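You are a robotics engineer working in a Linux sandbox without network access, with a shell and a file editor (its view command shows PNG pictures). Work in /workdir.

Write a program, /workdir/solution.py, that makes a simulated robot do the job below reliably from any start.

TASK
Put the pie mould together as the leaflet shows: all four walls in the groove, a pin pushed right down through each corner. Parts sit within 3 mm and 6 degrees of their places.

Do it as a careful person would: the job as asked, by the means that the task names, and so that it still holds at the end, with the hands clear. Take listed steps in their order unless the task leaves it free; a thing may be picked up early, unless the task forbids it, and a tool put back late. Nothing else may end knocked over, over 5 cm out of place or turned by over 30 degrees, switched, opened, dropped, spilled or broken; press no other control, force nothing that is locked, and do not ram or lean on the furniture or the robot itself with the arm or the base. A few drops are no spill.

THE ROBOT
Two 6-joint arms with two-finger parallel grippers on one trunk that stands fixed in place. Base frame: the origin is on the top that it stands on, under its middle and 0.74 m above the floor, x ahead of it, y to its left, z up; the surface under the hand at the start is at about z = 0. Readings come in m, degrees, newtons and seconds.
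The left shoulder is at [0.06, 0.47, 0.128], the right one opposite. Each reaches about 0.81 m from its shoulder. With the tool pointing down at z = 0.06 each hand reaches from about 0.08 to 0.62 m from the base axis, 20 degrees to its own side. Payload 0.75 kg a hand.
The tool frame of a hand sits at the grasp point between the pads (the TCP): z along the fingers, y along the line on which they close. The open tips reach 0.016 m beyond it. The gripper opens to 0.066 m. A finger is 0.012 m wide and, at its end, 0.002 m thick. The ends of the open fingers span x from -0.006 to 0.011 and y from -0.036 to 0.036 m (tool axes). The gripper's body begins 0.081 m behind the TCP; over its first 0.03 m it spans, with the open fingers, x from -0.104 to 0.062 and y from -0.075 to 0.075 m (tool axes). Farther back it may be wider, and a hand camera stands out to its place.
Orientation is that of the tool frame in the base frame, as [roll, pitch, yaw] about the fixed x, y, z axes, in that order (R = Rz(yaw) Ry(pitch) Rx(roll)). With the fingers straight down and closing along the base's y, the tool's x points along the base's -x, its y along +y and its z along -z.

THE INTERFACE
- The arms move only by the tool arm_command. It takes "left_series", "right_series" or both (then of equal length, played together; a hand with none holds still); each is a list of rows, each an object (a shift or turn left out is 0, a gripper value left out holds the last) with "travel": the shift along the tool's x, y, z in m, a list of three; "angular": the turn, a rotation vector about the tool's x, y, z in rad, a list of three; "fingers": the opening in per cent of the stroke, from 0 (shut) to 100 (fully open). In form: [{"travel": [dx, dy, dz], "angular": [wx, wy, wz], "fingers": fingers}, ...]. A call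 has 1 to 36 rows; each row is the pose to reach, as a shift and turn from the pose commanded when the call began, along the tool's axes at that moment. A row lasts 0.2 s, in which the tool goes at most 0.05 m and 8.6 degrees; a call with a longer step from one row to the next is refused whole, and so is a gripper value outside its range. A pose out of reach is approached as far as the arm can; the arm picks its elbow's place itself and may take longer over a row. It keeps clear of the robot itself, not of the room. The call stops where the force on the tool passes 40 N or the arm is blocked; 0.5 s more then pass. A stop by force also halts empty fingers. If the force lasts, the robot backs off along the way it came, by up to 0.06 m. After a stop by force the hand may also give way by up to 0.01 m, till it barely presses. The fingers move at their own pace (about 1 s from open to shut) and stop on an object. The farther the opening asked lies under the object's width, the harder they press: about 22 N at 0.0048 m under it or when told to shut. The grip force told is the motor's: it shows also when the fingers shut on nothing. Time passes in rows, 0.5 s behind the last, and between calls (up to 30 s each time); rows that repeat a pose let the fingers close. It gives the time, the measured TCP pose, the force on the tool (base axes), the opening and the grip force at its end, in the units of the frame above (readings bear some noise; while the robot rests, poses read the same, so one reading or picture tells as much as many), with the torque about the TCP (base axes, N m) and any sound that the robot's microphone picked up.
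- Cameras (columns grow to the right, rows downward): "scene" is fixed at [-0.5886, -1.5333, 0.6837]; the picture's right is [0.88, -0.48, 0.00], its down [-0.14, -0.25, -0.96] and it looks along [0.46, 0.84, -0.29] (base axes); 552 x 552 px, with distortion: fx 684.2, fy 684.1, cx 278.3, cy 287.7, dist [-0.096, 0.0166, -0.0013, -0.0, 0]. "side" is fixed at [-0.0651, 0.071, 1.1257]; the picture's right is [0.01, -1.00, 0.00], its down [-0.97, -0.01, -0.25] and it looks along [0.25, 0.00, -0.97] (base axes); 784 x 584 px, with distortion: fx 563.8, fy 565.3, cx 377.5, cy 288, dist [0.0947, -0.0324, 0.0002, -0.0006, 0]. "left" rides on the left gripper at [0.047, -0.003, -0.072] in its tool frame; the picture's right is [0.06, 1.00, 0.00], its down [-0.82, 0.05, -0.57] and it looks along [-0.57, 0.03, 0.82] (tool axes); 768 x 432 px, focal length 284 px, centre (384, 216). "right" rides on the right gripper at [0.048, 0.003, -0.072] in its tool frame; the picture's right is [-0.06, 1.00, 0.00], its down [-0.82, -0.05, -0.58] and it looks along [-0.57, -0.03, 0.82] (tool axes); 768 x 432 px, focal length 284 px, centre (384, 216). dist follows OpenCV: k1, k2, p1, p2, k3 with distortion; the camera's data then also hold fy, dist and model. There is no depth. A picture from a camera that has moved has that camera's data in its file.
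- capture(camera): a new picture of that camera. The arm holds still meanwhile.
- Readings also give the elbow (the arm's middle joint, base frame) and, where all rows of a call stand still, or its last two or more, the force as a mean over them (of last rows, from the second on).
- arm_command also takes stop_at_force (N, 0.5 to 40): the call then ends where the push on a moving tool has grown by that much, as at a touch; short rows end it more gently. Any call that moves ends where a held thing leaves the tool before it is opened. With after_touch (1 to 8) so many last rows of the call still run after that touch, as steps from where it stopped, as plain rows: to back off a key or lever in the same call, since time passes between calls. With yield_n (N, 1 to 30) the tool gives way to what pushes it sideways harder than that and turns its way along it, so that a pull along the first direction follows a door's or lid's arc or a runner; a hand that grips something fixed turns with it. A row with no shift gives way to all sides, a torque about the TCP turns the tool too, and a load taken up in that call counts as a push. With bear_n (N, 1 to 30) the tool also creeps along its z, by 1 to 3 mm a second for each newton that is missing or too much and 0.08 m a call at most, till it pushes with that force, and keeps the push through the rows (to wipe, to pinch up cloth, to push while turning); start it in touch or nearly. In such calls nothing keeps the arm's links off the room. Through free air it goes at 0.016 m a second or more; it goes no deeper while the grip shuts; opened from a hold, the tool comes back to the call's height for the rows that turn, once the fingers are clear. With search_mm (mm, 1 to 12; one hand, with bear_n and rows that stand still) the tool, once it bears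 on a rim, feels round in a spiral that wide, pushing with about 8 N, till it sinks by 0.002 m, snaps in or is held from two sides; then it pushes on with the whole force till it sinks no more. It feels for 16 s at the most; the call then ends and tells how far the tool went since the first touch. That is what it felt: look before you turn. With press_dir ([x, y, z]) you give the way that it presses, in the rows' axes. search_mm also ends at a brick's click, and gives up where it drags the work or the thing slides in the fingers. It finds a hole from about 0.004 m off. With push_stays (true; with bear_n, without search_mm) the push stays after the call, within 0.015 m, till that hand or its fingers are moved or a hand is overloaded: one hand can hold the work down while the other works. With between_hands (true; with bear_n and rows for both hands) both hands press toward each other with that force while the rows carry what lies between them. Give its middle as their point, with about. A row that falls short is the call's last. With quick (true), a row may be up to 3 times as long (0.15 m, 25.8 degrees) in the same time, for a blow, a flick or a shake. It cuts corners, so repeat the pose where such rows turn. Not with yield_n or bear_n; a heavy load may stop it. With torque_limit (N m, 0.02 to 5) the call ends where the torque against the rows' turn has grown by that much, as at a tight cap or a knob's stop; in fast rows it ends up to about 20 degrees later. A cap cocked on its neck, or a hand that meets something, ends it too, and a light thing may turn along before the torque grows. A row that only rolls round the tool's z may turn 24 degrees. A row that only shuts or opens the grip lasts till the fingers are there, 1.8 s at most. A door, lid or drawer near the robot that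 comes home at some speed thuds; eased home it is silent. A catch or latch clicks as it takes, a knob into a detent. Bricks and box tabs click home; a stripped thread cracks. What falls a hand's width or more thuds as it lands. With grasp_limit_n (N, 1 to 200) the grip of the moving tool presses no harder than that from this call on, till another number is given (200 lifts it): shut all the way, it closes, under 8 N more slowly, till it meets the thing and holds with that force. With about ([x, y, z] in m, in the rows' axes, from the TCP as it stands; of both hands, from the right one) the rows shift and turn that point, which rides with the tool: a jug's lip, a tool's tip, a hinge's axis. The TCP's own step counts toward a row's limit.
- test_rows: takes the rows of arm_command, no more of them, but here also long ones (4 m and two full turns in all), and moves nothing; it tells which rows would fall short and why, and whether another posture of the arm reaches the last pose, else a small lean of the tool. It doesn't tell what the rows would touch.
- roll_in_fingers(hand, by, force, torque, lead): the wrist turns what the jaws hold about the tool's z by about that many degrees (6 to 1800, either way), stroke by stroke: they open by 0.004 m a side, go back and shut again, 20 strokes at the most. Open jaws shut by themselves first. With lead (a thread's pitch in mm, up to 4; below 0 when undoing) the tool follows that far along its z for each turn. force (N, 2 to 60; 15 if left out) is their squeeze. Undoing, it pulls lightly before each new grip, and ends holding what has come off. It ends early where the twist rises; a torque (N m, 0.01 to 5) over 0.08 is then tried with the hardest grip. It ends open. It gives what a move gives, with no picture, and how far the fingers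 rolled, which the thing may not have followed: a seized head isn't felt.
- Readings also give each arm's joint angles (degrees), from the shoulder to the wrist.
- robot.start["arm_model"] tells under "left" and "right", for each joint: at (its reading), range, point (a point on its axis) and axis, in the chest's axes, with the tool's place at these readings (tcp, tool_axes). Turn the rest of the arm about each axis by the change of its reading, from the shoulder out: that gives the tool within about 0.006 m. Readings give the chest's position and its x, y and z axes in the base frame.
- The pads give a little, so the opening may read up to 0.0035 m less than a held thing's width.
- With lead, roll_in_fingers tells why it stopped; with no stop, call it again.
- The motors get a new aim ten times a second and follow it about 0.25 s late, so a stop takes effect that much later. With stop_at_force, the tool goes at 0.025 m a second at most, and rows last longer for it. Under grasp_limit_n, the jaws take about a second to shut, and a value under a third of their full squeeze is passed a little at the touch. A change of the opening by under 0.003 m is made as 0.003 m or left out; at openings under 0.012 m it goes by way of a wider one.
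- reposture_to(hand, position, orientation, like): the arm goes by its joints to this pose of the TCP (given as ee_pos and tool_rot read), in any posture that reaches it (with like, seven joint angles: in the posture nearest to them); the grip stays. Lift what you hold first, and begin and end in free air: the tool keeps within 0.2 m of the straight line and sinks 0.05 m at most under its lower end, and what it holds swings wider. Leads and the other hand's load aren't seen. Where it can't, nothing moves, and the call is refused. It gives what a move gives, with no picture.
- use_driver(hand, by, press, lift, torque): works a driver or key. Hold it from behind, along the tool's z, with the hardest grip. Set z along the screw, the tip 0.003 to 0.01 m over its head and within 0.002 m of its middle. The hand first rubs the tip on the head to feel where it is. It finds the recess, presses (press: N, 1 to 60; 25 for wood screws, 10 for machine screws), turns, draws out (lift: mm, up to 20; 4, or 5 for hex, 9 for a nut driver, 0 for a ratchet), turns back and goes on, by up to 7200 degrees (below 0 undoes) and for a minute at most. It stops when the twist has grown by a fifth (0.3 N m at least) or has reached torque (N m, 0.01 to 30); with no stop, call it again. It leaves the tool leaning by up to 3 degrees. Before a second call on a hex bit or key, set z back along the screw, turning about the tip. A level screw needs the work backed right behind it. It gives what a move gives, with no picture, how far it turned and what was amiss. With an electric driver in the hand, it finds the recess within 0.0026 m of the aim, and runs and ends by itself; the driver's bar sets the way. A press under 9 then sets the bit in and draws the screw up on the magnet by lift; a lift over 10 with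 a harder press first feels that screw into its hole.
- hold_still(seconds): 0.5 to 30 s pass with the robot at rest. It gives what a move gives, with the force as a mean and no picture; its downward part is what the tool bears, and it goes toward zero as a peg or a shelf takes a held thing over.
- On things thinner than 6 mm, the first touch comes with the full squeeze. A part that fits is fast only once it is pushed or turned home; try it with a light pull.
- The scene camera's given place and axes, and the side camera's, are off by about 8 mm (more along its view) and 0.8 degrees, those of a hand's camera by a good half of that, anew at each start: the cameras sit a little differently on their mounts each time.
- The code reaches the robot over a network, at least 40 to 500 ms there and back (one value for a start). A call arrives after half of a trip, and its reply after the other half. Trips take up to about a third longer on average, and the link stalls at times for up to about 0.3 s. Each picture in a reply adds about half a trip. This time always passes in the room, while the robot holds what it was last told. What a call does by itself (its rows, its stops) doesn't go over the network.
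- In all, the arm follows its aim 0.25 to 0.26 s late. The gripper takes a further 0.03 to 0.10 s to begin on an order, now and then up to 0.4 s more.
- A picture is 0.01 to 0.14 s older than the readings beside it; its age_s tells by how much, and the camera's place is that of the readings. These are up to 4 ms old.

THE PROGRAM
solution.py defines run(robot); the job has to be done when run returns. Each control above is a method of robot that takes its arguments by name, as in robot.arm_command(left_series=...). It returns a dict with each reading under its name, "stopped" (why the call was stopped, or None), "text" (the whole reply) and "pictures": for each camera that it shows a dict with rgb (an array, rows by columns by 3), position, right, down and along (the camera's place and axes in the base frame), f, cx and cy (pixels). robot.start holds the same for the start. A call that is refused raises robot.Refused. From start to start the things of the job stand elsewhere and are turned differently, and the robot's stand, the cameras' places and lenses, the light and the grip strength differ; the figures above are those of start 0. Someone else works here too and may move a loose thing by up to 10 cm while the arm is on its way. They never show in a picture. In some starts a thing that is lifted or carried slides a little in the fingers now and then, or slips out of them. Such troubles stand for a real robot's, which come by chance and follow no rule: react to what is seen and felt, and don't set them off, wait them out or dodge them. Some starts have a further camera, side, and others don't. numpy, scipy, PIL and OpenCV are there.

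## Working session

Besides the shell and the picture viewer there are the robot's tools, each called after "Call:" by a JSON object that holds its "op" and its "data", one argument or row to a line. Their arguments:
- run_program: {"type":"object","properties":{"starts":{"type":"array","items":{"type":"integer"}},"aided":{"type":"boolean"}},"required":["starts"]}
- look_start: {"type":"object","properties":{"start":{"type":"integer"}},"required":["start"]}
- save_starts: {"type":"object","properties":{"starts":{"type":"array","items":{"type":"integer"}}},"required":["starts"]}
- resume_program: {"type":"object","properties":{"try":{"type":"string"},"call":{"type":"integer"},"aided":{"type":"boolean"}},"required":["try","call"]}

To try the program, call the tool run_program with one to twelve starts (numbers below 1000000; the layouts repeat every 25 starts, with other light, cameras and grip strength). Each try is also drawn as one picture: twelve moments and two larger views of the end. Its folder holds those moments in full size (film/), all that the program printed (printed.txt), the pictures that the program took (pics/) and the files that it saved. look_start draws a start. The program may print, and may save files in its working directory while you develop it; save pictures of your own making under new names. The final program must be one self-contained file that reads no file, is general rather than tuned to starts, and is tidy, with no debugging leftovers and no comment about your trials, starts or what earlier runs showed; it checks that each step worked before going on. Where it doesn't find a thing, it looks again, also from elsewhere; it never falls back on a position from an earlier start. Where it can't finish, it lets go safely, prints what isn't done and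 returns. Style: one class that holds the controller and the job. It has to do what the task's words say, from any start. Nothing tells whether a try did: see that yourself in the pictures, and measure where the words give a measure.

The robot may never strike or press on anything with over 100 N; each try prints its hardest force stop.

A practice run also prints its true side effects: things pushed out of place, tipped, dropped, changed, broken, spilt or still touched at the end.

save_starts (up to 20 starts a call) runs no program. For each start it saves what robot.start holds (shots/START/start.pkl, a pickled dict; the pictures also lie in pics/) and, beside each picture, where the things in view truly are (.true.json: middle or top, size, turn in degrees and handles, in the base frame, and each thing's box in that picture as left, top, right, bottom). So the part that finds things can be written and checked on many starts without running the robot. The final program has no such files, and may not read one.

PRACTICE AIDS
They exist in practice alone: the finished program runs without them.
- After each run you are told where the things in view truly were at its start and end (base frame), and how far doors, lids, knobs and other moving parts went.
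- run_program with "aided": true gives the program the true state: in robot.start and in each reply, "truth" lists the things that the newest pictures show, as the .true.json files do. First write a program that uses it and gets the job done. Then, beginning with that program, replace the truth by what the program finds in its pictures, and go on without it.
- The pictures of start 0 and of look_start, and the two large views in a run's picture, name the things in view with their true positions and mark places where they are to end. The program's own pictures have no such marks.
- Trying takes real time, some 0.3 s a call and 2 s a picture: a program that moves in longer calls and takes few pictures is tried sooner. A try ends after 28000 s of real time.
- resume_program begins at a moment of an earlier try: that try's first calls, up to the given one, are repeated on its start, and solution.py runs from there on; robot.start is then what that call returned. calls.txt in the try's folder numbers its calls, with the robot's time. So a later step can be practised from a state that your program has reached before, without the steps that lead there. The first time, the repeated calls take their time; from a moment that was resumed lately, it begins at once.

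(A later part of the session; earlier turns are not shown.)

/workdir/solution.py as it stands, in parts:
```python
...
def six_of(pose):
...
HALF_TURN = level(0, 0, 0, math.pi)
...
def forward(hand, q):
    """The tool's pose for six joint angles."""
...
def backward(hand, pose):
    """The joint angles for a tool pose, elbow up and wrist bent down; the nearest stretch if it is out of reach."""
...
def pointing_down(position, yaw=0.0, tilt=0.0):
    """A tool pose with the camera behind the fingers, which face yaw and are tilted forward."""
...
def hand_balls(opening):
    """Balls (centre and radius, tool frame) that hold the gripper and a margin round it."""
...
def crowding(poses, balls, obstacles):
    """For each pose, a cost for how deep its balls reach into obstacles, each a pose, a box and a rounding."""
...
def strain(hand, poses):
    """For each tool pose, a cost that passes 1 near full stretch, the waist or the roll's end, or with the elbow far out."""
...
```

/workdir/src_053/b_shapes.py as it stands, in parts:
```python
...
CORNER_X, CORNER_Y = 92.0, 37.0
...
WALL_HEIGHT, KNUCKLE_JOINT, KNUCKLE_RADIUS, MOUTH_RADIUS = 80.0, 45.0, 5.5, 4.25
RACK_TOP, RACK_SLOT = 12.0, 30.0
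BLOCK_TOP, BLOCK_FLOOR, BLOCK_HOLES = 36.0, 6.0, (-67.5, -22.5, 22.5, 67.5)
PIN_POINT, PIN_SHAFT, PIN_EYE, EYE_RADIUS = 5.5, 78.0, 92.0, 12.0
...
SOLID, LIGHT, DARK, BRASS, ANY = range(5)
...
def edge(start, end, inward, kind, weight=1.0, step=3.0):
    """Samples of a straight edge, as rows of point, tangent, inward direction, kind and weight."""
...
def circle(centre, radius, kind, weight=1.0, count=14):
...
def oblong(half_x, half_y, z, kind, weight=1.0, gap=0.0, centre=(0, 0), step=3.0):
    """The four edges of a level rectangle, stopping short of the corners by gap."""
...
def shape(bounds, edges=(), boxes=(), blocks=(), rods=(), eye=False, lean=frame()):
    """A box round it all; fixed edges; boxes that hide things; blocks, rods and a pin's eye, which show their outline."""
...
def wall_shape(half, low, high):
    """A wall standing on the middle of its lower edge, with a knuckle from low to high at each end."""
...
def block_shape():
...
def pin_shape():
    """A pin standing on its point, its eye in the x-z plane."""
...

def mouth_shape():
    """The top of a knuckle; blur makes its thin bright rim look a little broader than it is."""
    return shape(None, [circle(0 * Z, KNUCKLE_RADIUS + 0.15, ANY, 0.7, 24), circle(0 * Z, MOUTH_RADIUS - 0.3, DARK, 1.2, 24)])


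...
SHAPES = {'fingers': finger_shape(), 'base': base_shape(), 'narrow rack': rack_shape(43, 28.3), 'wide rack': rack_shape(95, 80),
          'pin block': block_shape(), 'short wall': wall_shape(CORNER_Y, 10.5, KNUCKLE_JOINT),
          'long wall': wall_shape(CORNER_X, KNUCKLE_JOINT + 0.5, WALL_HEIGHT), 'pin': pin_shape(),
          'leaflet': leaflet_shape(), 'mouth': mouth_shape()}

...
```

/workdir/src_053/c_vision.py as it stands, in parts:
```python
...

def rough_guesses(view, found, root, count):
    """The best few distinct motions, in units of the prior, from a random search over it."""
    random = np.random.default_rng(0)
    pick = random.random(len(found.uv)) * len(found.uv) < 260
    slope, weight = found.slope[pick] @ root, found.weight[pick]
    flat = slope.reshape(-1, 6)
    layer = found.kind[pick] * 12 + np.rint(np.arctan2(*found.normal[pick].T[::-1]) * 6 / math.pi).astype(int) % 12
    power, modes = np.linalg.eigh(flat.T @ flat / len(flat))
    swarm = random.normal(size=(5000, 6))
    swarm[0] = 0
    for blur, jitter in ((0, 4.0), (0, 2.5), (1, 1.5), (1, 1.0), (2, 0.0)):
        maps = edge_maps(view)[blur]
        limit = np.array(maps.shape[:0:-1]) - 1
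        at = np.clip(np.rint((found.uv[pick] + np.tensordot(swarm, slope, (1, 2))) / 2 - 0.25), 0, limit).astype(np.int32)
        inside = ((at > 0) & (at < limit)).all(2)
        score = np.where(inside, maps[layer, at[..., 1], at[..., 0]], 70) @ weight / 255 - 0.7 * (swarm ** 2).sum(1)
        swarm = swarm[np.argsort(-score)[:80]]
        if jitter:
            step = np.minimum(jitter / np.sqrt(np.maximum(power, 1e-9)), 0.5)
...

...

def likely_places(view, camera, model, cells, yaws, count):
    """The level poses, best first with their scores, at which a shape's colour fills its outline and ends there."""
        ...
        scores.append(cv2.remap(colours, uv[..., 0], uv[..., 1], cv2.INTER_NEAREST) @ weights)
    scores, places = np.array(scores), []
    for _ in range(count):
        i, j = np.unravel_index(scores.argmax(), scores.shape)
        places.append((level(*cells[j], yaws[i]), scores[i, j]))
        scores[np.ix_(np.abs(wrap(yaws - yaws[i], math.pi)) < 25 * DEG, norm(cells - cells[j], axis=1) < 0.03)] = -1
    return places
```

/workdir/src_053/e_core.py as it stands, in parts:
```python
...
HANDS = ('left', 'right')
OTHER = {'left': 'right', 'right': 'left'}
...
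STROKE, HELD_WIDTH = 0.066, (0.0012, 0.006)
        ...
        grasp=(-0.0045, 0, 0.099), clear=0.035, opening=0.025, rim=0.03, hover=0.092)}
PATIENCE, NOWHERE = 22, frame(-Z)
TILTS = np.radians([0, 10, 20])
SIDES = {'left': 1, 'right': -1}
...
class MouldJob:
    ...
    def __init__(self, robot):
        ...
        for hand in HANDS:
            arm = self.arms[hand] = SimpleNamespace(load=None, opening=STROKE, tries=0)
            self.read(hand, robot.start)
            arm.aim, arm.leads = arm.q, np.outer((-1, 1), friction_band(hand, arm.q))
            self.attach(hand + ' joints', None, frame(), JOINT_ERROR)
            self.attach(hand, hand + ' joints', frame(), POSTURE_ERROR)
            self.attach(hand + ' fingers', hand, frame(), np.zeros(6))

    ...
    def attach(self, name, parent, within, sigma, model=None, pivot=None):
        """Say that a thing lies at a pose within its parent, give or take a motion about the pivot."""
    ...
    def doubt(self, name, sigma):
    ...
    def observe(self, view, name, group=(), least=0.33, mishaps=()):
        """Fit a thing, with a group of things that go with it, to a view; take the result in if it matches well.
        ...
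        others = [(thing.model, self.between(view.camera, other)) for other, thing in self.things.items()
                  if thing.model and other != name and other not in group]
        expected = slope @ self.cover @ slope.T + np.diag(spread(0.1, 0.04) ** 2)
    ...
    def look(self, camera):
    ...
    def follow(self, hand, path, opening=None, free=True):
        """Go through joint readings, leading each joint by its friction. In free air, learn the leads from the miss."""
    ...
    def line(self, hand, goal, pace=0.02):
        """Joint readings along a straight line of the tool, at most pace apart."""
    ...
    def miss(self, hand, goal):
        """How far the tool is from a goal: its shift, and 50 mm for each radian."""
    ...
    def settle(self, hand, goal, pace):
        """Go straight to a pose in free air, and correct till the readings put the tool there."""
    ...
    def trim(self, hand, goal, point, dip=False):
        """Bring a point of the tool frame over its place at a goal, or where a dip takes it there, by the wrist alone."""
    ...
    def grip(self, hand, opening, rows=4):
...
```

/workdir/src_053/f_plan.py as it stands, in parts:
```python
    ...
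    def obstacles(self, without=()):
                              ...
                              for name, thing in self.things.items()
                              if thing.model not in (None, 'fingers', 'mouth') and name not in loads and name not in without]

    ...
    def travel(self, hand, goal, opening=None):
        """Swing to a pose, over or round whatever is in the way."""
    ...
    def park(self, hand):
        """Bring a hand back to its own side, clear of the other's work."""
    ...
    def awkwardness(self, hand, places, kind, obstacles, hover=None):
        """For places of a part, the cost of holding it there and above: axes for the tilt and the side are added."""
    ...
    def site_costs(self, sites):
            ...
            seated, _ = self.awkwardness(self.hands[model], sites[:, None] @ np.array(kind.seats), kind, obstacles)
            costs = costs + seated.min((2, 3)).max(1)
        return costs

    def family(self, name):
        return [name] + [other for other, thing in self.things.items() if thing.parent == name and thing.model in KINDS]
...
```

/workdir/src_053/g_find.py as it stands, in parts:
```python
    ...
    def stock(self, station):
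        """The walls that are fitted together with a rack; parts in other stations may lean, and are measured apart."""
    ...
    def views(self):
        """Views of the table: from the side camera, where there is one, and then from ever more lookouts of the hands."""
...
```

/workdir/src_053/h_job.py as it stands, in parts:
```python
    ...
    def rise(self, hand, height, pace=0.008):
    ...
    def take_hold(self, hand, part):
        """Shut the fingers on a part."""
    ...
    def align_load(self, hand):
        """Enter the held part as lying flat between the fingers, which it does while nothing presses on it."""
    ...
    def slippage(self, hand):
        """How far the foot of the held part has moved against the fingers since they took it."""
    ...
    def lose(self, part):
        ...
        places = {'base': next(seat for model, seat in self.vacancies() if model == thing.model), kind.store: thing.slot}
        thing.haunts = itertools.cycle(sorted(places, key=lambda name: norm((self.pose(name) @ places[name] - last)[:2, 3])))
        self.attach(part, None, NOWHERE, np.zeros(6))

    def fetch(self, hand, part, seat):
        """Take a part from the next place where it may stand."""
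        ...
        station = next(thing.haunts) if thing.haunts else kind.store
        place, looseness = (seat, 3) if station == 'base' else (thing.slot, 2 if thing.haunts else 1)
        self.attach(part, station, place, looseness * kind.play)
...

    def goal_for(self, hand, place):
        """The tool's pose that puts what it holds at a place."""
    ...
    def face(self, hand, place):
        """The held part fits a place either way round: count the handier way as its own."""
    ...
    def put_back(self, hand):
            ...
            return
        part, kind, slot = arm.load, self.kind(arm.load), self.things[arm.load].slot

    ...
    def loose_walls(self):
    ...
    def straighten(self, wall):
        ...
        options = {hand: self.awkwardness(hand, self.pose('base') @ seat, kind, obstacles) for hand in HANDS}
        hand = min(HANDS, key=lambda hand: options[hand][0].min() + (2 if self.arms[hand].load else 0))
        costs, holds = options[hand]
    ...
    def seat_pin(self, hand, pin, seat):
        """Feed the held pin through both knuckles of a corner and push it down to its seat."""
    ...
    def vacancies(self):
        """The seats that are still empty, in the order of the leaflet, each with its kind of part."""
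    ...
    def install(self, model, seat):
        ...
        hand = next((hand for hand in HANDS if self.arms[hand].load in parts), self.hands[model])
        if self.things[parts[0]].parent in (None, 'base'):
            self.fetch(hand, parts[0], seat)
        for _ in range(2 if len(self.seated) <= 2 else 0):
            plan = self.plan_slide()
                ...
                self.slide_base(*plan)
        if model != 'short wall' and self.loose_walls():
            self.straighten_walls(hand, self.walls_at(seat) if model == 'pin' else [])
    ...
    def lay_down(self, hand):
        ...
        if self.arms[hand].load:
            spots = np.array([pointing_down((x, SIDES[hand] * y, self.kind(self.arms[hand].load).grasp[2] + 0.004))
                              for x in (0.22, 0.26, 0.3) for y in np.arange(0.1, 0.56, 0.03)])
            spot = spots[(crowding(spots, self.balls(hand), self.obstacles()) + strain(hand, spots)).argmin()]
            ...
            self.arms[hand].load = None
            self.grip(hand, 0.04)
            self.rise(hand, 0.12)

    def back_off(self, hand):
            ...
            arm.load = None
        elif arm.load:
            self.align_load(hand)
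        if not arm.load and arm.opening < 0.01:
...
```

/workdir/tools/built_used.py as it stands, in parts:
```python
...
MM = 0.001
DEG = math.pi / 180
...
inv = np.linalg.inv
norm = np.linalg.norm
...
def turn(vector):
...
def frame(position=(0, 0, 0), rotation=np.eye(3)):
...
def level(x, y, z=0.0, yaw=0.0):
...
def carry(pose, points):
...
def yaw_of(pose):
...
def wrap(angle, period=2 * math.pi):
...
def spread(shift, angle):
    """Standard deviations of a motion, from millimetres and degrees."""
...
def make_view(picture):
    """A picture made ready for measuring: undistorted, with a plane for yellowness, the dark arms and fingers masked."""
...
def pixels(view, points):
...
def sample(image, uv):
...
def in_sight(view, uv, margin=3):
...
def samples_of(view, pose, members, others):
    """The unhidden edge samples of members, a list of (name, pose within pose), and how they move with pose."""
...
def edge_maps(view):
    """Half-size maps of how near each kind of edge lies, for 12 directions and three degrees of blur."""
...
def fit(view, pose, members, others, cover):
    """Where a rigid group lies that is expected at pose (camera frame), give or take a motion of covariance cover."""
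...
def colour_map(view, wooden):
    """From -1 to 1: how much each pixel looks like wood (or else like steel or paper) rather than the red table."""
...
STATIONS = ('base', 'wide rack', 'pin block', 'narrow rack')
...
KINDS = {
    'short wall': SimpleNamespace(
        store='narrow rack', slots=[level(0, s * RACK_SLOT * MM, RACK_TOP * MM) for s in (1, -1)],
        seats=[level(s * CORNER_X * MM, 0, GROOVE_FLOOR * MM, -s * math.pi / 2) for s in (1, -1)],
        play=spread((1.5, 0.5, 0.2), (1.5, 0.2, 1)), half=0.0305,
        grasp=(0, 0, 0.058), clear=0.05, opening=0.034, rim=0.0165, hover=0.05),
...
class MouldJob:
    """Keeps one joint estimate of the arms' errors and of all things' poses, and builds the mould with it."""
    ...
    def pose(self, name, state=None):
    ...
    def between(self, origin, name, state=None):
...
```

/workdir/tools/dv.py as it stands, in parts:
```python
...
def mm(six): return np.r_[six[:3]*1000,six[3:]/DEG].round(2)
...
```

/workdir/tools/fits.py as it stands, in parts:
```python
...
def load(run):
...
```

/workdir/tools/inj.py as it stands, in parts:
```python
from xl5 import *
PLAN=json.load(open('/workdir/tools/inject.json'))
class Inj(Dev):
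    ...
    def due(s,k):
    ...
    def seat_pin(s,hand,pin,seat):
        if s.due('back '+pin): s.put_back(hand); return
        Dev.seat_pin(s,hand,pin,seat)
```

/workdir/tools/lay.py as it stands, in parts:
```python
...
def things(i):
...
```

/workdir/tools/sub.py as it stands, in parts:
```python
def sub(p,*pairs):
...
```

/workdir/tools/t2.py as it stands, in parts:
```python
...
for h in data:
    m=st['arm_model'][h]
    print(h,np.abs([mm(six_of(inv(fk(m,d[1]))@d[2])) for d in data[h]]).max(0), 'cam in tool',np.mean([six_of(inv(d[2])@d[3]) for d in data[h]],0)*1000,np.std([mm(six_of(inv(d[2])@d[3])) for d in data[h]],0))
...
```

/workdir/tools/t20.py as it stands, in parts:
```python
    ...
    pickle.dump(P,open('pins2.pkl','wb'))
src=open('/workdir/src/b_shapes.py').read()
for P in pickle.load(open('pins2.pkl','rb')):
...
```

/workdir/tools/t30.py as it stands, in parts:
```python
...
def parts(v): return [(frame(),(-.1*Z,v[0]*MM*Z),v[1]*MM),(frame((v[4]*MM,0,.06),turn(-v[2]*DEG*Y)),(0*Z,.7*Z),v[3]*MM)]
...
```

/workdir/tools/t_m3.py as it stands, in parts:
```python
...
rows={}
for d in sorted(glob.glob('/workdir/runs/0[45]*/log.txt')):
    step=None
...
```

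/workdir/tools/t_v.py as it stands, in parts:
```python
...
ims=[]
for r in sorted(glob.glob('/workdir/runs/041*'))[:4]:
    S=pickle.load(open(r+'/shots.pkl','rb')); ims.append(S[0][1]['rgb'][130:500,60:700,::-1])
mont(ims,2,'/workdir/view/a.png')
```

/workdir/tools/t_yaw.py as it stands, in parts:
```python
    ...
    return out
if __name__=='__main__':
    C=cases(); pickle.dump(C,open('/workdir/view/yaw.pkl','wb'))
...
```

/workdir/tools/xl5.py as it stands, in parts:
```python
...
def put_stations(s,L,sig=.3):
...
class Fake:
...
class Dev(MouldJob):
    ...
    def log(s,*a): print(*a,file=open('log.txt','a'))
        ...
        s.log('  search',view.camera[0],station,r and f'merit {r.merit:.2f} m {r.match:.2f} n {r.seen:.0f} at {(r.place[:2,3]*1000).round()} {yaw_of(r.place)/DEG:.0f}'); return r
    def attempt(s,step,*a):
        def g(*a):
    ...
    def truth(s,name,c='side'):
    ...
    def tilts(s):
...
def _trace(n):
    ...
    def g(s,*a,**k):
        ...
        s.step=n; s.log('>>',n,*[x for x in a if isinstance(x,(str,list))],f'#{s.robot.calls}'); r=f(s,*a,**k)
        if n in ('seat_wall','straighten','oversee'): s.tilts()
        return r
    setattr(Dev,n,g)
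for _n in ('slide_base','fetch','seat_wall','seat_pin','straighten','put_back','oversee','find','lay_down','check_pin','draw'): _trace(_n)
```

View /workdir/view/a.png

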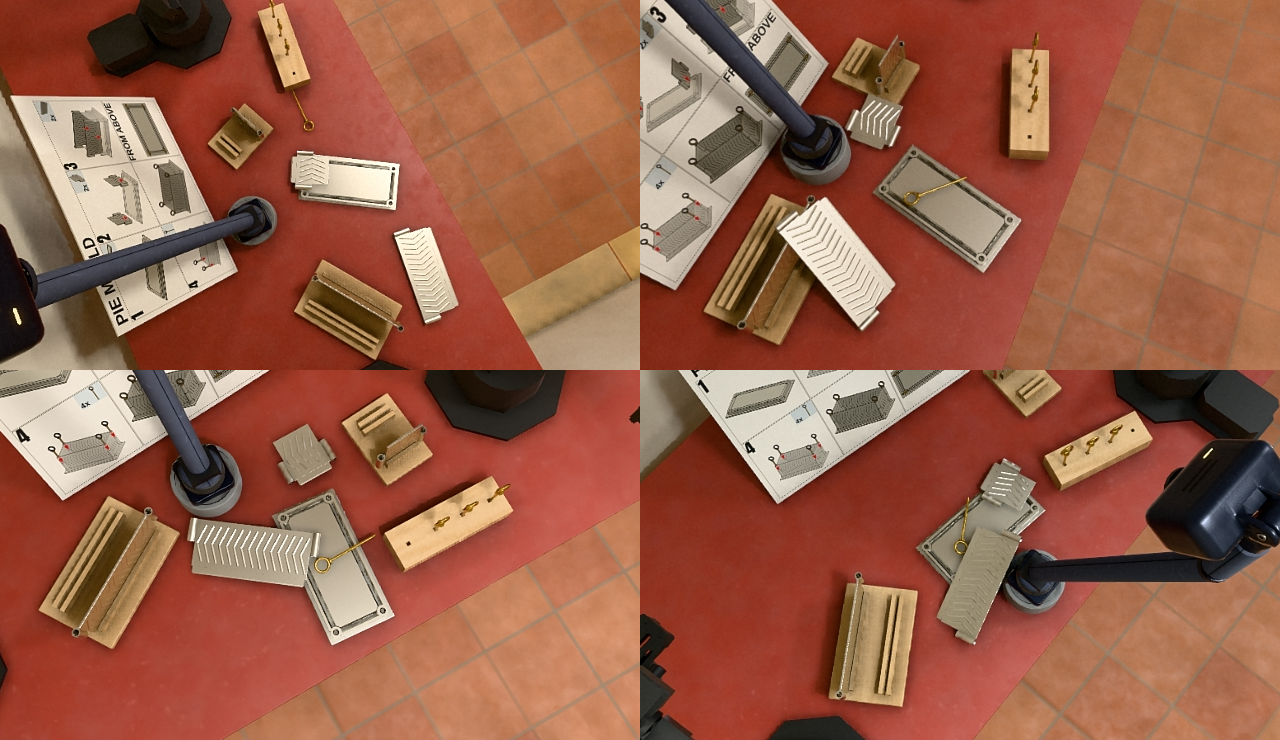

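```bash
cd /workdir && python - <<'E'
import sys; sys.path.insert(0,'/workdir/tools')
from sub import sub
sub('src/b_shapes.py',("def mouth_shape():",'''def lying_wall_shape(half, low, high):
    """The outline of a wall that lies on its face, about its middle and with its top toward y."""
    end, tip, top = half - 6.5, half + KNUCKLE_RADIUS, WALL_HEIGHT
    corners = np.array([(0, 0, 0), (end, 0, 0), (end, low, 0), (tip, low, 0), (tip, high, 0), (end, high, 0), (end, top, 0), (0, top, 0)])
    corners -= top / 2 * Y
    edges = [edge(a * side, b * side, np.cross(Z, b - a) * side, ANY, 1.0 if max(a[0], b[0]) < tip else 2.0)
             for a, b in zip(corners, corners[1:]) if norm(b - a) for side in ((1, 1, 1), (-1, 1, 1))]
    return shape(((-tip, -top / 2, -2), (tip, top / 2, 2)), edges)


def lying_pin_shape():
    """The outline of a pin that lies on its side, about its middle and with its eye toward y."""
    half = (PIN_EYE + EYE_RADIUS) / 2
    eye, hole = (circle((PIN_EYE - half) * Y, radius, BRASS, count=24) for radius in (EYE_RADIUS, EYE_RADIUS - 4))
    hole[:, 6:9] *= -1
    shaft = [edge((s * 1.75, PIN_POINT - half, 0), (s * 1.75, PIN_SHAFT - half, 0), -s * X, BRASS) for s in (1, -1)]
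    return shape(((-EYE_RADIUS, -half, -2), (EYE_RADIUS, half, 2)), [eye, hole, *shaft])


def mouth_shape():'''),
("""          'pin block': block_shape(), 'short wall': wall_shape(CORNER_Y, 10.5, KNUCKLE_JOINT),
          'long wall': wall_shape(CORNER_X, KNUCKLE_JOINT + 0.5, WALL_HEIGHT), 'pin': pin_shape(),
""","""          'pin block': block_shape(), 'short wall': wall_shape(*SHORT_KNUCKLES), 'long wall': wall_shape(*LONG_KNUCKLES), 'pin': pin_shape(),
          'lying short wall': lying_wall_shape(*SHORT_KNUCKLES), 'lying long wall': lying_wall_shape(*LONG_KNUCKLES),
          'lying pin': lying_pin_shape(),
"""),
("RACK_TOP, RACK_SLOT","SHORT_KNUCKLES, LONG_KNUCKLES = (CORNER_Y, 10.5, KNUCKLE_JOINT), (CORNER_X, KNUCKLE_JOINT + 0.5, WALL_HEIGHT)\nRACK_TOP, RACK_SLOT"))
E
cat > tools/t_f1.py <<'E'
from xl5 import *
def falls(s,view,model,count=6,dbg=None):
    camera=s.pose(view.camera); back=inv(camera); S=SHAPES[model]
    scene=[(t.model,s.between(view.camera,n)) for n,t in s.things.items() if t.model in (*STATIONS,*KINDS) and t.parent!=None or n in STATIONS]
    known=np.zeros(view.blocked.shape,np.uint8)
    for m,p in scene:
        c=carry(p,np.array(list(itertools.product(*(SHAPES[m].bounds+np.array([[-.004],[.004]])).T))))
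        if c[:,2].min()>.03: cv2.fillConvexPoly(known,cv2.convexHull(pixels(view,c).astype(np.int32)),1)
    steel=colour_map(view,False)
    stray=np.where(known,-1,np.maximum(steel,colour_map(view,True))).astype('f4')
    for uv in samples_of(view,frame(),scene,[]).uv: cv2.circle(view.blocked,uv.astype(int).tolist(),2,1,-1)
    view.maps=None
    cells=np.array([(x,y,.012) for x in np.arange(-.1,.6,.006) for y in np.arange(-.62,.62,.006)])
    centres=carry(back,cells); uv=pixels(view,centres)
    ok=((uv>0)&(uv<np.array(known.shape[::-1])-1)).all(1)&(centres[:,2]>.05)
    own=cv2.dilate((view.image[...,3]-cv2.medianBlur(np.clip(view.image[...,3]+50,0,255).astype('u1'),15)+50>12).astype('f4'),np.ones((7,7),'u1')) if 'pin' in model else steel
    ok[ok]=own[uv[ok,1].astype(int),uv[ok,0].astype(int)]>0
    cells,centres=cells[ok],centres[ok].astype('f4')
    if not len(cells): return []
    rows=S.edges[::max(1,len(S.edges)//50)]; yaws=np.radians(np.arange(0,360,7.5)); maps=edge_maps(view)[0]; limit=np.array(maps.shape[:0:-1])-1
    hx,hy,_=S.bounds[1]
    inside=np.array([(a*(hx-.015),b*(hy-.008),0) for a in np.linspace(-1,1,4) for b in np.linspace(-1,1,4)])
    ring=oblong(hx/MM+14,hy/MM+14,0,0,step=(hx+hy)/MM/6)[:,:3]
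    sc=[]
    for yaw in yaws:
        R=back[:3,:3]@turn(Z*yaw)
        def at(p): return pixels(view,centres[:,None]+(p@R.T).astype('f4'))
        uv=at(rows[:,:3]); along=at(rows[:,:3]+MM*np.cross(Z,rows[:,6:9]/norm(rows[:,6:9],axis=1)[:,None]))-uv
        layer=rows[:,9].astype(int)*12+np.rint(np.arctan2(along[...,0],-along[...,1])*6/math.pi).astype(int)%12
        k=np.clip(np.rint(uv/2-.25),0,limit).astype(int)
        e=np.where(((k>0)&(k<limit)).all(2),maps[layer,k[...,1],k[...,0]],70)@rows[:,10]/rows[:,10].sum()/255
        c=-.5*np.maximum(sample(stray,at(ring)),0).mean(1)
        if 'wall' in model: c+=.5*(np.minimum(sample(steel.astype('f4'),at(inside)),.5).mean(1)-.5)
        sc.append((e,c))
    sc=np.array(sc); scores=sc.sum(1); out=[]
    for _ in range(count):
        i,j=np.unravel_index(scores.argmax(),scores.shape); place=level(*cells[j],yaws[i])
        scores[np.ix_(np.abs(wrap(yaws-yaws[i]))<20*DEG,norm(cells-cells[j],axis=1)<.015)]=-9
        ray=inv(place)[:3]@camera[:,3]; depth=np.r_[ray/ray[2],0,0,0]*.015
        r=fit(view,back@place,[(model,frame())],[],np.diag(spread((4,4,.5),(8,8,4))**2)+np.outer(depth,depth))
        r.e,r.c=sc[i,:,j]; r.place=camera@r.pose; r.share=r.seen/S.edges[:,10].sum(); out.append(r)
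    return out
if __name__=='__main__':
  ims=[]; res=[]
  for run in sorted(glob.glob('/workdir/runs/041*')):
    S=pickle.load(open(run+'/shots.pkl','rb')); T=[l for l in open(run+'/log.txt') if l.startswith('truth')][-1]; T=[t for t in eval(T[T.index('['):]) if t[3]>10]
    s=MouldJob(Fake(0))
    for k,(cam,p,_,st) in enumerate(S):
        if k==5: continue
        s.things,s.mean,s.cover,s.arms=pickle.loads(st); line=f'{run[-3:]} {k}{cam[0]}'
        for model,t in zip(KINDS,T):
            v=make_view(p); v.camera=cam; t0=time.time(); R=falls(s,v,'lying '+model)
            uv=pixels(v,carry(inv(s.pose(cam)),np.array(t[1]))); vis=in_sight(make_view(p),uv[None],30)[0]
            for r in R:
                r.d=norm(r.place[:2,3]-t[1][:2])*1000; res.append((run[-3:],k,model,vis,r.d,yaw_of(r.place)/DEG,t[2],r.e,r.c,r.match,r.share,r.seen,r.score))
            if R:
                r=max(R,key=lambda r:r.match+r.c+r.e); line+=f' | {"v" if vis else "-"} d{r.d:4.0f} e{r.e:.2f} c{r.c:5.2f} m{r.match:.2f} s{r.share:.2f}'
            else: line+=' | none'+' '*27
        print(line)
  pickle.dump(res,open('/workdir/view/f1.pkl','wb'))
E
cd tools; time python t_f1.py
```

```text
106 0s | v d   4 e0.77 c 0.00 m0.67 s0.28 | v d   6 e0.85 c-0.00 m0.82 s0.47 | v d   6 e0.59 c-0.00 m0.35 s0.45
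106 1l | v d   9 e0.78 c 0.00 m0.64 s0.33 | v d  27 e0.82 c-0.04 m0.78 s0.31 | v d   3 e0.59 c-0.00 m0.38 s0.54
106 2r | v d   3 e0.79 c 0.00 m0.63 s0.37 | v d   6 e0.81 c-0.05 m0.77 s0.71 | v d 252 e0.48 c-0.00 m0.51 s0.20
106 3l | v d  21 e0.77 c 0.00 m0.47 s0.21 | v d  16 e0.83 c-0.05 m0.80 s0.26 | v d   9 e0.53 c-0.00 m0.28 s0.31
106 4r | v d  13 e0.75 c 0.00 m0.61 s0.26 | v d   6 e0.85 c 0.00 m0.83 s0.58 | v d  14 e0.48 c-0.00 m0.29 s0.23
106 6l | v d   9 e0.78 c 0.00 m0.65 s0.55 | v d   7 e0.82 c-0.06 m0.78 s0.38 | v d   5 e0.65 c-0.00 m0.56 s0.84
107 0s | v d   5 e0.80 c-0.06 m0.65 s0.57 | v d  11 e0.84 c 0.00 m0.67 s0.64 | v d   2 e0.64 c-0.00 m0.40 s0.47
107 1l | v d 134 e0.67 c-0.02 m0.50 s0.25 | v d 180 e0.69 c-0.01 m0.64 s0.17 | v d   5 e0.57 c-0.00 m0.44 s0.30
107 2r | v d   6 e0.76 c-0.03 m0.52 s0.31 | v d 180 e0.73 c 0.00 m0.60 s0.13 | v d  12 e0.65 c-0.00 m0.41 s0.35
107 3l | v d 361 e0.68 c-0.00 m0.41 s0.21 | v d 166 e0.68 c-0.02 m0.50 s0.04 | v d  11 e0.53 c-0.00 m0.37 s0.20
107 4r | v d  31 e0.83 c-0.06 m0.55 s0.32 | v d  26 e0.80 c-0.06 m0.52 s0.43 | v d   9 e0.57 c-0.00 m0.30 s0.26
107 6l | v d   2 e0.70 c-0.07 m0.57 s0.70 | v d 176 e0.67 c 0.00 m0.57 s0.41 | v d   3 e0.65 c-0.00 m0.54 s0.48
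108 0s | v d   3 e0.79 c 0.00 m0.63 s0.64 | v d   4 e0.80 c-0.05 m0.77 s0.61 | v d   3 e0.70 c-0.00 m0.55 s0.61
108 1l | - d 123 e0.74 c 0.00 m0.56 s0.46 | v d   9 e0.79 c-0.05 m0.72 s0.36 | v d   6 e0.71 c-0.00 m0.53 s0.39
108 2r | v d   8 e0.70 c-0.02 m0.60 s0.37 | v d   8 e0.74 c 0.00 m0.69 s0.38 | v d   4 e0.49 c-0.00 m0.17 s0.23
108 3l | v d   3 e0.74 c-0.03 m0.64 s0.39 | v d  27 e0.73 c-0.09 m0.59 s0.31 | v d   4 e0.67 c-0.00 m0.41 s0.25
108 4r | v d  18 e0.71 c-0.11 m0.47 s0.31 | v d  11 e0.69 c-0.02 m0.62 s0.27 | v d  16 e0.46 c-0.00 m0.19 s0.10
108 6l | v d   1 e0.76 c-0.03 m0.63 s0.80 | v d 122 e0.75 c-0.00 m0.54 s0.63 | v d   3 e0.75 c-0.00 m0.62 s0.70
109 0s | v d   6 e0.75 c 0.00 m0.64 s0.49 | v d   2 e0.67 c-0.00 m0.67 s0.43 | v d   3 e0.67 c-0.00 m0.47 s0.47
109 1l | v d   9 e0.82 c 0.00 m0.73 s0.33 | v d  87 e0.66 c-0.01 m0.42 s0.26 | v d 264 e0.57 c-0.00 m0.39 s0.75
109 2r | v d  13 e0.72 c 0.00 m0.64 s0.37 | v d 127 e0.70 c-0.06 m0.46 s0.30 | v d   7 e0.61 c-0.00 m0.37 s0.36
109 3l | v d   3 e0.84 c 0.00 m0.72 s0.24 | v d  99 e0.72 c 0.00 m0.58 s0.17 | v d 242 e0.58 c-0.00 m0.37 s0.41
109 4r | v d   9 e0.78 c 0.00 m0.77 s0.21 | v d 104 e0.66 c 0.00 m0.55 s0.10 | v d  14 e0.63 c-0.00 m0.37 s0.28
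109 6l | v d   2 e0.79 c 0.00 m0.67 s0.47 | v d 129 e0.62 c-0.03 m0.44 s0.40 | v d   4 e0.67 c-0.00 m0.47 s0.53
110 0s | v d 114 e0.78 c-0.09 m0.52 s0.55 | v d   5 e0.81 c-0.03 m0.71 s0.48 | v d   6 e0.58 c-0.12 m0.45 s0.31
110 1l | v d   5 e0.79 c-0.16 m0.58 s0.49 | v d   4 e0.82 c-0.03 m0.67 s0.47 | v d 285 e0.59 c-0.00 m0.36 s0.77
110 2r | v d 107 e0.75 c-0.11 m0.57 s0.42 | v d   2 e0.76 c-0.11 m0.67 s0.33 | v d 246 e0.50 c-0.00 m0.29 s0.19
110 3l | v d  68 e0.59 c 0.00 m0.27 s0.18 | v d   8 e0.80 c-0.12 m0.66 s0.36 | v d  13 e0.58 c-0.07 m0.40 s0.31
110 4r | v d  21 e0.75 c-0.13 m0.50 s0.29 | v d  28 e0.77 c-0.21 m0.61 s0.26 | v d 233 e0.56 c-0.00 m0.20 s0.24
110 6l | v d   5 e0.80 c-0.17 m0.53 s0.71 | v d   4 e0.77 c-0.05 m0.67 s0.66 | v d   4 e0.71 c-0.09 m0.60 s0.46
111 0s | v d   7 e0.75 c 0.00 m0.64 s0.50 | v d   5 e0.66 c-0.06 m0.61 s0.35 | - d 562 e0.37 c-0.00 m0.28 s0.40
111 1l | v d  19 e0.81 c 0.00 m0.69 s0.29 | v d 283 e0.77 c 0.00 m0.72 s0.28 | - d 262 e0.55 c-0.00 m0.50 s0.29
111 2r | - d 658 e0.60 c-0.05 m0.40 s0.26 | v d  11 e0.74 c-0.01 m0.64 s0.25 | - d 522 e0.49 c-0.00 m0.26 s0.18
111 3l | - d  16 e0.83 c 0.00 m0.69 s0.25 | v d 281 e0.77 c 0.00 m0.76 s0.20 | v d 255 e0.56 c-0.00 m0.40 s0.21
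111 4r | v d   3 e0.83 c 0.00 m0.72 s0.74 | v d   4 e0.76 c-0.01 m0.66 s0.23 | v d 492 e0.54 c-0.00 m0.21 s0.21
111 6l | v d  14 e0.83 c 0.00 m0.63 s0.35 | - d 285 e0.76 c 0.00 m0.66 s0.51 | - d 225 e0.52 c-0.00 m0.42 s0.32
real	3m32.995s
user	4m22.387s
sys	0m3.817s
```

```bash
cd /workdir && python - <<'E'
import sys,pickle; sys.path.insert(0,'/workdir/tools')
from sub import sub
print([j['range'] for j in pickle.load(open('shots/0/start.pkl','rb'))['arm_model']['left']['joints']])
open('src/c_vision.py','a').write('''

def likely_falls(view, camera, model, scene):
    """The best few level poses, with their scores, at which a lying part follows edges and has only table or known things round it."""
    known, steel, back, shape = np.zeros_like(view.blocked), colour_map(view, False), inv(camera), SHAPES[model]
    for name, pose in scene:
        corners = carry(pose, list(itertools.product(*SHAPES[name].bounds.T)))
        if corners[:, 2].min() > 0.03:
            cv2.fillConvexPoly(known, cv2.convexHull(pixels(view, corners).astype(np.int32)), 1)
    strange = np.maximum(steel, colour_map(view, True)).clip(0) * (1 - cv2.dilate(known, np.ones((7, 7), np.uint8)))
    yellow = np.clip(view.image[..., 3] + 50, 0, 255).astype(np.uint8)
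    own = cv2.dilate(cv2.subtract(yellow, cv2.medianBlur(yellow, 15)), np.ones((7, 7), np.uint8)) > 12 if model == 'lying pin' else steel > 0
    cells = np.array([(x, y, 0.012) for x in np.arange(-0.1, 0.6, 0.006) for y in np.arange(-0.62, 0.62, 0.006)])
    uv = pixels(view, carry(back, cells))
    cells = cells[in_sight(view, uv) & (sample(own.astype(np.uint8), uv[None])[0] > 0)]
    if not len(cells):
        return []
    maps, rows, (half_x, half_y, _) = edge_maps(view)[0], shape.edges[::len(shape.edges) // 50], shape.bounds[1] / MM
    inside = oblong(half_x * 0.6, half_y * 0.6, 0, 0, step=(half_x + half_y) / 7)[:, :3]
    ring = oblong(half_x + 14, half_y + 14, 0, 0, step=(half_x + half_y) / 6)[:, :3]
    centres, yaws, scores = carry(back, cells)[:, None], np.radians(np.arange(0, 360, 7.5)), []
    for yaw in yaws:
        uv, ahead, within, around = (pixels(view, centres + points @ (back[:3, :3] @ turn(Z * yaw)).T)
                                     for points in (rows[:, :3], rows[:, :3] + 1e-5 * np.cross(Z, rows[:, 6:9]), inside, ring))
        layer = rows[:, 9].astype(int) * 12 + np.rint(np.arctan2((ahead - uv)[..., 0], (uv - ahead)[..., 1]) * 6 / math.pi).astype(int) % 12
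        plain = (np.minimum(sample(steel, within), 0.5).mean(1) - 0.5) * (model != 'lying pin')
        scores.append(edge_scores(maps, layer, uv) @ rows[:, 10] / rows[:, 10].sum() + 0.5 * (plain - sample(strange, around).mean(1)))
    return best_places(np.array(scores), cells, yaws, 6, 0.015, 2 * math.pi)
''')
sub('src/c_vision.py',
("""        maps = edge_maps(view)[blur]
        limit = np.array(maps.shape[:0:-1]) - 1
        at = np.clip(np.rint((found.uv[pick] + np.tensordot(swarm, slope, (1, 2))) / 2 - 0.25), 0, limit).astype(np.int32)
        inside = ((at > 0) & (at < limit)).all(2)
        score = np.where(inside, maps[layer, at[..., 1], at[..., 0]], 70) @ weight / 255 - 0.7 * (swarm ** 2).sum(1)
""","""        uv = found.uv[pick] + np.tensordot(swarm, slope, (1, 2))
        score = edge_scores(edge_maps(view)[blur], layer, uv) @ weight - 0.7 * (swarm ** 2).sum(1)
"""),
("def rough_guesses(",'''def edge_scores(maps, layer, uv):
    """From 0 to 1, how near an edge of each sample's kind and direction lies to its pixel."""
    limit = np.array(maps.shape[:0:-1]) - 1
    at = np.clip(np.rint(uv / 2 - 0.25), 0, limit).astype(np.int32)
    return np.where(((at > 0) & (at < limit)).all(-1), maps[layer, at[..., 1], at[..., 0]], 70) / 255


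def rough_guesses('''),
("""    scores, places = np.array(scores), []
    for _ in range(count):
        i, j = np.unravel_index(scores.argmax(), scores.shape)
        places.append((level(*cells[j], yaws[i]), scores[i, j]))
        scores[np.ix_(np.abs(wrap(yaws - yaws[i], math.pi)) < 25 * DEG, norm(cells - cells[j], axis=1) < 0.03)] = -1
    return places
""","""    return best_places(np.array(scores), cells, yaws, count, 0.03, math.pi)
"""),
("def likely_places(",'''def best_places(scores, cells, yaws, count, apart, period):
    """The level poses at the highest peaks of scores over yaws and cells, each with its score."""
    places = []
    for _ in range(count):
        i, j = np.unravel_index(scores.argmax(), scores.shape)
        places.append((level(*cells[j], yaws[i]), scores[i, j]))
        scores[np.ix_(np.abs(wrap(yaws - yaws[i], period)) < 25 * DEG, norm(cells - cells[j], axis=1) < apart)] = -1
    return places


def likely_places('''))
sub('src/e_core.py',
("PATIENCE, NOWHERE =","""
# For each kind of part lying on its side: its upright frame, the tool's poses that pinch it by a knuckle's ends or by the
# shaft, its width there and the fingers' opening round it.
LYING = {'lying ' + model: SimpleNamespace(
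    upright=frame(-WALL_HEIGHT / 2 * MM * Y, turn(-X * math.pi / 2)), width=(high - low) * MM, opening=0.052,
    pinches=[pointing_down(np.array([s * (half - 1), (low + high - WALL_HEIGHT) / 2, 10.5]) * MM, (1 + s) * math.pi / 2) for s in (1, -1)])
    for model, (half, low, high) in (('short wall', SHORT_KNUCKLES), ('long wall', LONG_KNUCKLES))}
LYING['lying pin'] = SimpleNamespace(upright=frame(-(PIN_EYE + EYE_RADIUS) / 2 * MM * Y, turn(-X * math.pi / 2)), width=0.0035,
                                     opening=0.022, pinches=[pointing_down((0, -0.005, 0.0095), math.pi / 2)])
PATIENCE, NOWHERE ="""),
("if thing.model and other != name and other not in group]","if thing.model and other != name and other not in group and name not in LYING]"))
sub('src/f_plan.py',
("(None, 'fingers', 'mouth') and","(None, 'fingers', 'mouth', *LYING) and"),
("""            costs = costs + seated.min((2, 3)).max(1)
""","""            costs = costs + seated.min((2, 3)).max(1)
        for hand in filter(self.stands_in, HANDS):
            costs = costs + 3 * self.seat_costs(hand, sites)[0].min(1)
"""),
("    def family(self, name):",'''    def stands_in(self, hand):
        """Whether a hand holds a part that is the other hand's work, and whose store it cannot reach."""
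        load = self.arms[hand].load
        return bool(load) and self.hands[self.things[load].model] != hand

    def seat_costs(self, hand, sites):
        """For poses of the base, how hard it is for a hand to bring what it holds to each empty seat; and those seats."""
        model, obstacles = self.things[self.arms[hand].load].model, self.obstacles(self.family('base'))
        seats = [seat for other, seat in self.vacancies() if other == model]
        return self.awkwardness(hand, sites[:, None] @ np.array(seats), KINDS[model], obstacles)[0].min((2, 3)), seats

    def choose_pinch(self, model):
        """The hand and its pose on a lying part that are the least awkward."""
        def cost(option):
            hand, low = option[0], self.pose(model) @ option[1]
            poses = np.array([low, frame(0.06 * Z) @ low])
            return (strain(hand, poses) + crowding(poses, hand_balls(LYING[model].opening), self.obstacles())).sum()

        return min(itertools.product(HANDS, LYING[model].pinches), key=cost)

    def plan_meeting(self, giver):
        """Where to hold out a pinched part, leaning toward the other hand, and that hand's usual grasp on it."""
        part, side, obstacles = self.arms[giver].load, SIDES[giver], self.obstacles()
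        pinch, lean = self.between(part, giver), turn(X * side * 42 * DEG) @ turn(Z * (1 + side) * math.pi / 2)
        places = np.array([frame((x, side * 0.03, 0.17), lean) for x in np.arange(0.14, 0.25, 0.02)])
        holds = np.array([way @ pointing_down(self.kind(part).grasp) for way in (frame(), HALF_TURN)])
        given, taken, balls = places @ pinch, places[:, None] @ holds, hand_balls(0.05)
        costs = (strain(giver, given) + crowding(given, balls, obstacles))[:, None] - 10 * norm((holds - pinch)[:, :3, 3], axis=1)
        costs = costs + strain(OTHER[giver], taken) + crowding(taken, balls, obstacles) + 3 * np.abs(places[:, :1, 3] - 0.2)
        place, hold = np.unravel_index(costs.argmin(), costs.shape)
        return given[place], holds[hold]

    def family(self, name):'''))
open('src/g_find.py','a').write('''
    def spot_fallen(self, view, model):
        """Enter a lying part where it best fits the edges of a view that known things leave unexplained; tell whether it does."""
        for station in STATIONS:
            self.observe(view, station, self.stock(station), 0.45)
        camera, best = self.pose(view.camera), (0.8 if model == 'lying pin' else 1.15, None)
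        scene = [(self.things[name].model, self.between(view.camera, name)) for station in STATIONS for name in self.family(station)]
        for uv in samples_of(view, frame(), scene, []).uv:
            cv2.circle(view.blocked, uv.astype(int).tolist(), 2, 1, -1)
        view.maps = None
        for place, score in likely_falls(view, camera, model, scene):
            ray = inv(place)[:3] @ camera[:, 3]
            depth = np.r_[ray / ray[2], 0, 0, 0] * 0.015
            cover = np.diag(spread((4, 4, 0.5), (8, 8, 4)) ** 2) + np.outer(depth, depth)
            result = fit(view, inv(camera) @ place, [(model, frame())], [], cover)
            if score + result.match > best[0] and result.seen > 0.2 * SHAPES[model].edges[:, 10].sum():
                best = score + result.match, camera @ result.pose
        self.attach(model, None, NOWHERE if best[1] is None else best[1], spread((12, 12, 10), 7), model)
        return best[1] is not None

    def find_fallen(self, model):
        """Look the table over for a lying part, and make sure of it from close by; tell the hand above it and its pinch."""
        turns = [(level(0, 0, 0, quarter * math.pi / 2), np.zeros(6)) for quarter in (1, 2, 3)]
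        for view in itertools.islice(self.views(), 12):
            for attempt in range(3 if self.spot_fallen(view, model) else 0):
                hand, pinch = self.choose_pinch(model)
                goal = frame(0.13 * Z) @ self.pose(model) @ pinch
                if attempt and self.miss(hand, goal) < 0.04:
                    return hand, pinch
                self.park(OTHER[hand])
                self.travel(hand, goal, LYING[model].opening)
                if not self.observe(self.look(hand), model, least=0.45, mishaps=turns).good:
                    break
        raise RuntimeError(f'no {model} is to be seen')
''')
sub('src/h_job.py',
("""It is to be looked for in its seat and in its slot, the nearer of them first.\"\"\"""","""It is to be looked for in its seat and its slot, the nearer first, and then anywhere.\"\"\""""),
("""        thing.haunts = itertools.cycle(sorted(places, key=lambda name: norm((self.pose(name) @ places[name] - last)[:2, 3])))
""","""        nearest = sorted(places, key=lambda name: norm((self.pose(name) @ places[name] - last)[:2, 3]))
        thing.haunts = itertools.cycle([*nearest, 'table'])
"""),
("""        place, looseness = (seat, 3)""","""        if station == 'table':
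            thing.misses += 1
            return self.pick_up(part)
        place, looseness = (seat, 3)"""),
("    def goal_for(self, hand, place):",'''    def pick_up(self, part):
        """Find a part that has fallen, and lift it as it lies."""
        model = 'lying ' + self.things[part].model
        hand, pinch = self.find_fallen(model)
        arm, lying = self.arms[hand], LYING[model]
        for height in (0.07, 0.03, 0.01):
            self.settle(hand, self.pose(model) @ frame(height * Z) @ pinch, 0.008)
            if not self.observe(self.look(hand), model, least=0.35).good and height > 0.02:
                raise RuntimeError(f'what lies there is not {part}')
        goal = self.pose(model) @ pinch
        self.trim(hand, frame(0.01 * goal[:3, :3] @ -Z) @ goal, 0.012 * Z)
        self.follow(hand, self.line(hand, goal, 0.003), free=False)
        self.grip(hand, 0, 7)
        if not max(lying.width - 0.005, HELD_WIDTH[0]) < arm.width < lying.width + 0.003:
            self.grip(hand, lying.opening)
            raise RuntimeError(f'the fingers missed {part}')
        arm.load = part
        self.attach(part, hand, inv(pinch) @ lying.upright, spread((2, 2, 2), (4, 4, 12)), pivot=frame(rotation=(inv(pinch) @ lying.upright)[:3, :3]))
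        self.rise(hand, 0.17)

    def crosswise(self, hand):
        """Whether a hand holds a part as it picked it off the table."""
        return bool(self.arms[hand].load) and abs(self.between(hand, self.arms[hand].load)[1, 1]) < 0.5

    def hand_over(self, giver):
        """Hold out a part that was picked off the table, for the other hand to take by its top."""
        taker, part, kind = OTHER[giver], self.arms[giver].load, self.kind(self.arms[giver].load)
        meeting, hold = self.plan_meeting(giver)
        self.park(taker)
        self.travel(giver, meeting)
        self.doubt(part, spread(4, 4))
        for move, back in ((self.travel, 0.09), (self.settle, 0.05), (self.settle, 0.004)):
            move(taker, self.pose(part) @ frame(back * Z) @ hold, kind.opening if move == self.travel else 0.008)
            if not self.observe(self.look(taker), part, least=0.3).good and back > 0.01:
                raise RuntimeError(f'{part} is not to be seen in the {giver} hand')
        self.settle(taker, self.pose(part) @ hold, 0.004)
        self.grip(taker, 0, 6)
        leaver = giver if HELD_WIDTH[0] < self.arms[taker].width < HELD_WIDTH[1] else taker
        self.arms[leaver].load = None
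        self.grip(leaver, self.arms[leaver].width + 0.022)
        if leaver == giver:
            self.take_hold(taker, part)
        self.follow(leaver, self.line(leaver, self.pose(leaver) @ frame(-0.07 * Z), 0.008))
        self.park(leaver)
        if leaver == taker:
            raise RuntimeError(f'the {taker} hand missed {part}')

    def goal_for(self, hand, place):'''),
("""        part, kind, slot = arm.load,""","""        if self.stands_in(hand) or self.crosswise(hand):
            raise RuntimeError(f'{arm.load} cannot be put back as it is held')
        part, kind, slot = arm.load,"""),
("(2 if self.arms[hand].load else 0))","2 * bool(self.arms[hand].load) + 50 * self.stands_in(hand))"),
("""        if self.things[parts[0]].parent in (None, 'base'):
            self.fetch(hand, parts[0], seat)
""","""        arm = self.arms[hand]
        if self.crosswise(hand):
            return self.hand_over(hand)
        if self.things[parts[0]].parent in (None, 'base') and not self.stands_in(hand):
            return self.fetch(hand, parts[0], seat)
"""),
("""        if model != 'short wall' and self.loose_walls():""","""        if self.stands_in(hand):
            costs, seats = self.seat_costs(hand, self.pose('base')[None])
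            seat = seats[costs.argmin()]
        if model != 'short wall' and self.loose_walls():"""),
("""        arm = self.arms[hand]
        if arm.load not in parts or arm.tries >= (2 if self.slippage(hand) > 0.008 else 5):
""","""        if arm.load not in parts or arm.tries >= (2 if self.slippage(hand) > 0.008 else 5) and not self.stands_in(hand):
"""),
("""            spots = np.array([pointing_down((x, SIDES[hand] * y, self.kind(self.arms[hand].load).grasp[2] + 0.004))
""","""            height = 0.018 if self.crosswise(hand) else self.kind(self.arms[hand].load).grasp[2] + 0.004
            spots = np.array([pointing_down((x, SIDES[hand] * y, height))
"""),
("""            self.grip(hand, 0.04)
            self.rise(hand, 0.12)""","""            self.grip(hand, 0.05)
            self.rise(hand, 0.12)"""),
("""        elif arm.load:
            self.align_load(hand)""","""        elif arm.load and not self.crosswise(hand):
            self.align_load(hand)"""))
sub('tools/xl5.py',("'check_pin','draw')","'check_pin','draw','pick_up','hand_over')"),
("    def attempt(s,step,*a):","""    def spot_fallen(s,view,model):
        r=MouldJob.spot_fallen(s,view,model); s.log('  SPOT',view.camera[0],model,r,mm(six_of(s.pose(model))).round() if r else ''); return r
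    def attempt(s,step,*a):"""),
("        if n in ('seat_wall','straighten','oversee'): s.tilts()","        if n in ('seat_wall','straighten','oversee'): s.tilts()\n        if n in ('pick_up','hand_over'): s.look('scene'); s.log('DONE',n,s.robot.calls)"))
open('tools/inj.py','a').write('''    def drop(s,hand,part,seat):
        if not s.due('drop '+part): return
        k=s.kind(part); rnd=np.random.default_rng(s.robot.calls); s.face(hand,s.pose('base')@frame(.03*Z)@seat)
        a,b=s.pose(hand),s.goal_for(hand,frame(k.hover*Z)@s.pose('base')@seat); u=rnd.uniform(.15,.85)
        s.park(OTHER[hand]); s.travel(hand,forward(hand,backward(hand,a)*(1-u)+backward(hand,b)*u))
        A=s.arms[hand]; A.load=None; s.grip(hand,.02); s.rise(hand,.03); s.grip(hand,0); A.load=part
        s.log('FALLEN',[t for t in s.truth('') if t[3]>10]); s.grip(hand,0)
    def seat_wall(s,hand,wall,seat):
        s.drop(hand,wall,seat); Dev.seat_wall(s,hand,wall,seat)
''')
sub('tools/inj.py',("        Dev.seat_pin(s,hand,pin,seat)","        s.drop(hand,pin,seat); Dev.seat_pin(s,hand,pin,seat)"))
import json
json.dump({str(k):[f'drop short wall {1+k%2}',f'drop long wall {1+k//2%2}',f'drop pin {1+k%4}'] for k in range(170,260)},open('tools/inject.json','w'))
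E
cp tools/devsol.py solution.py; cd tools; python -c "
from inj import *
s=MouldJob(Fake(0)); put_stations(s,0)
for g in HANDS:
  for m in KINDS:
    L=LYING['lying '+m]
    for p in L.pinches:
        part=m+' 0'; s.arms[g].load=part; s.attach(part,g,inv(p)@L.upright,np.zeros(6)); a,h=s.plan_meeting(g); t=a@s.between(g,part)@h
        print(g,m,s.crosswise(g),a[:3,3].round(2),(backward(g,a)/DEG).round(),t[:3,3].round(2),(backward(OTHER[g],t)/DEG).round()); s.arms[g].load=None; s.attach(part,None,NOWHERE,np.zeros(6))
"
```

```text
Traceback (most recent call last):
  File "<stdin>", line 3, in <module>
KeyError: 'joints'
Traceback (most recent call last):
  File "<string>", line 6, in <module>
    L=LYING['lying '+m]
      ^^^^^
NameError: name 'LYING' is not defined
```

```bash
cd /tmp/bash_jobs.$UID && for d in $(ls -t | head -3); do ls -la $d; done; grep -l "def likely_falls" -r /tmp 2>/dev/null | head; cd /workdir; python -c "
import pickle; m=pickle.load(open('shots/0/start.pkl','rb'))['arm_model']['left']; print(type(m), [ (j['range'] if 'range' in j else j) for j in (m if isinstance(m,list) else m.values()) if isinstance(j,dict)] or str(m)[:900])"
```

```text
total 16
drwx------ 2 agent agent 4096 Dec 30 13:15 .
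drwx------ 3 agent agent 4096 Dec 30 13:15 ..
-rw-r--r-- 1 agent agent    6 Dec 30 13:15 pid
-rw-r--r-- 1 agent agent    0 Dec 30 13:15 stderr
-rw-r--r-- 1 agent agent    0 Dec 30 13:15 stdout
-rw-r--r-- 1 agent agent  313 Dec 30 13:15 waiter
<class 'dict'> {'at': [31.9, -7.11, 0.0, 78.77, 0.05, 109.49, 31.85], 'range': [[-175.0, 175.0], [-104.0, 70.0], [0.0, 0.0], [2.0, 178.0], [-175.0, 175.0], [-105.0, 126.0], [-175.0, 175.0]], 'point': [[0.06, 0.47, -0.048], [0.06, 0.47, 0.0], [0.06, 0.47, 0.0], [0.0786, 0.4584, 0.3051], [0.2398, 0.3581, 0.3681], [0.3204, 0.3079, 0.3995], [0.3186, 0.309, 0.2948]], 'axis': [[0.0, 0.0, -1.0], [0.5284, 0.849, 0.0], [0.0, 0.0, 0.0], [0.5284, 0.849, 0.0], [-0.8058, 0.5016, -0.3148], [0.5287, 0.8488, -0.0008], [0.0173, -0.0098, 0.9998]], 'slides': [False, False, False, False, False, False, False], 'tcp': [0.317, 0.3099, 0.1998], 'tool_axes': [[-0.9999, 0.0003, 0.0165], [0.0005, 1.0, 0.0098], [-0.0165, 0.0098, -0.9998]]}
```

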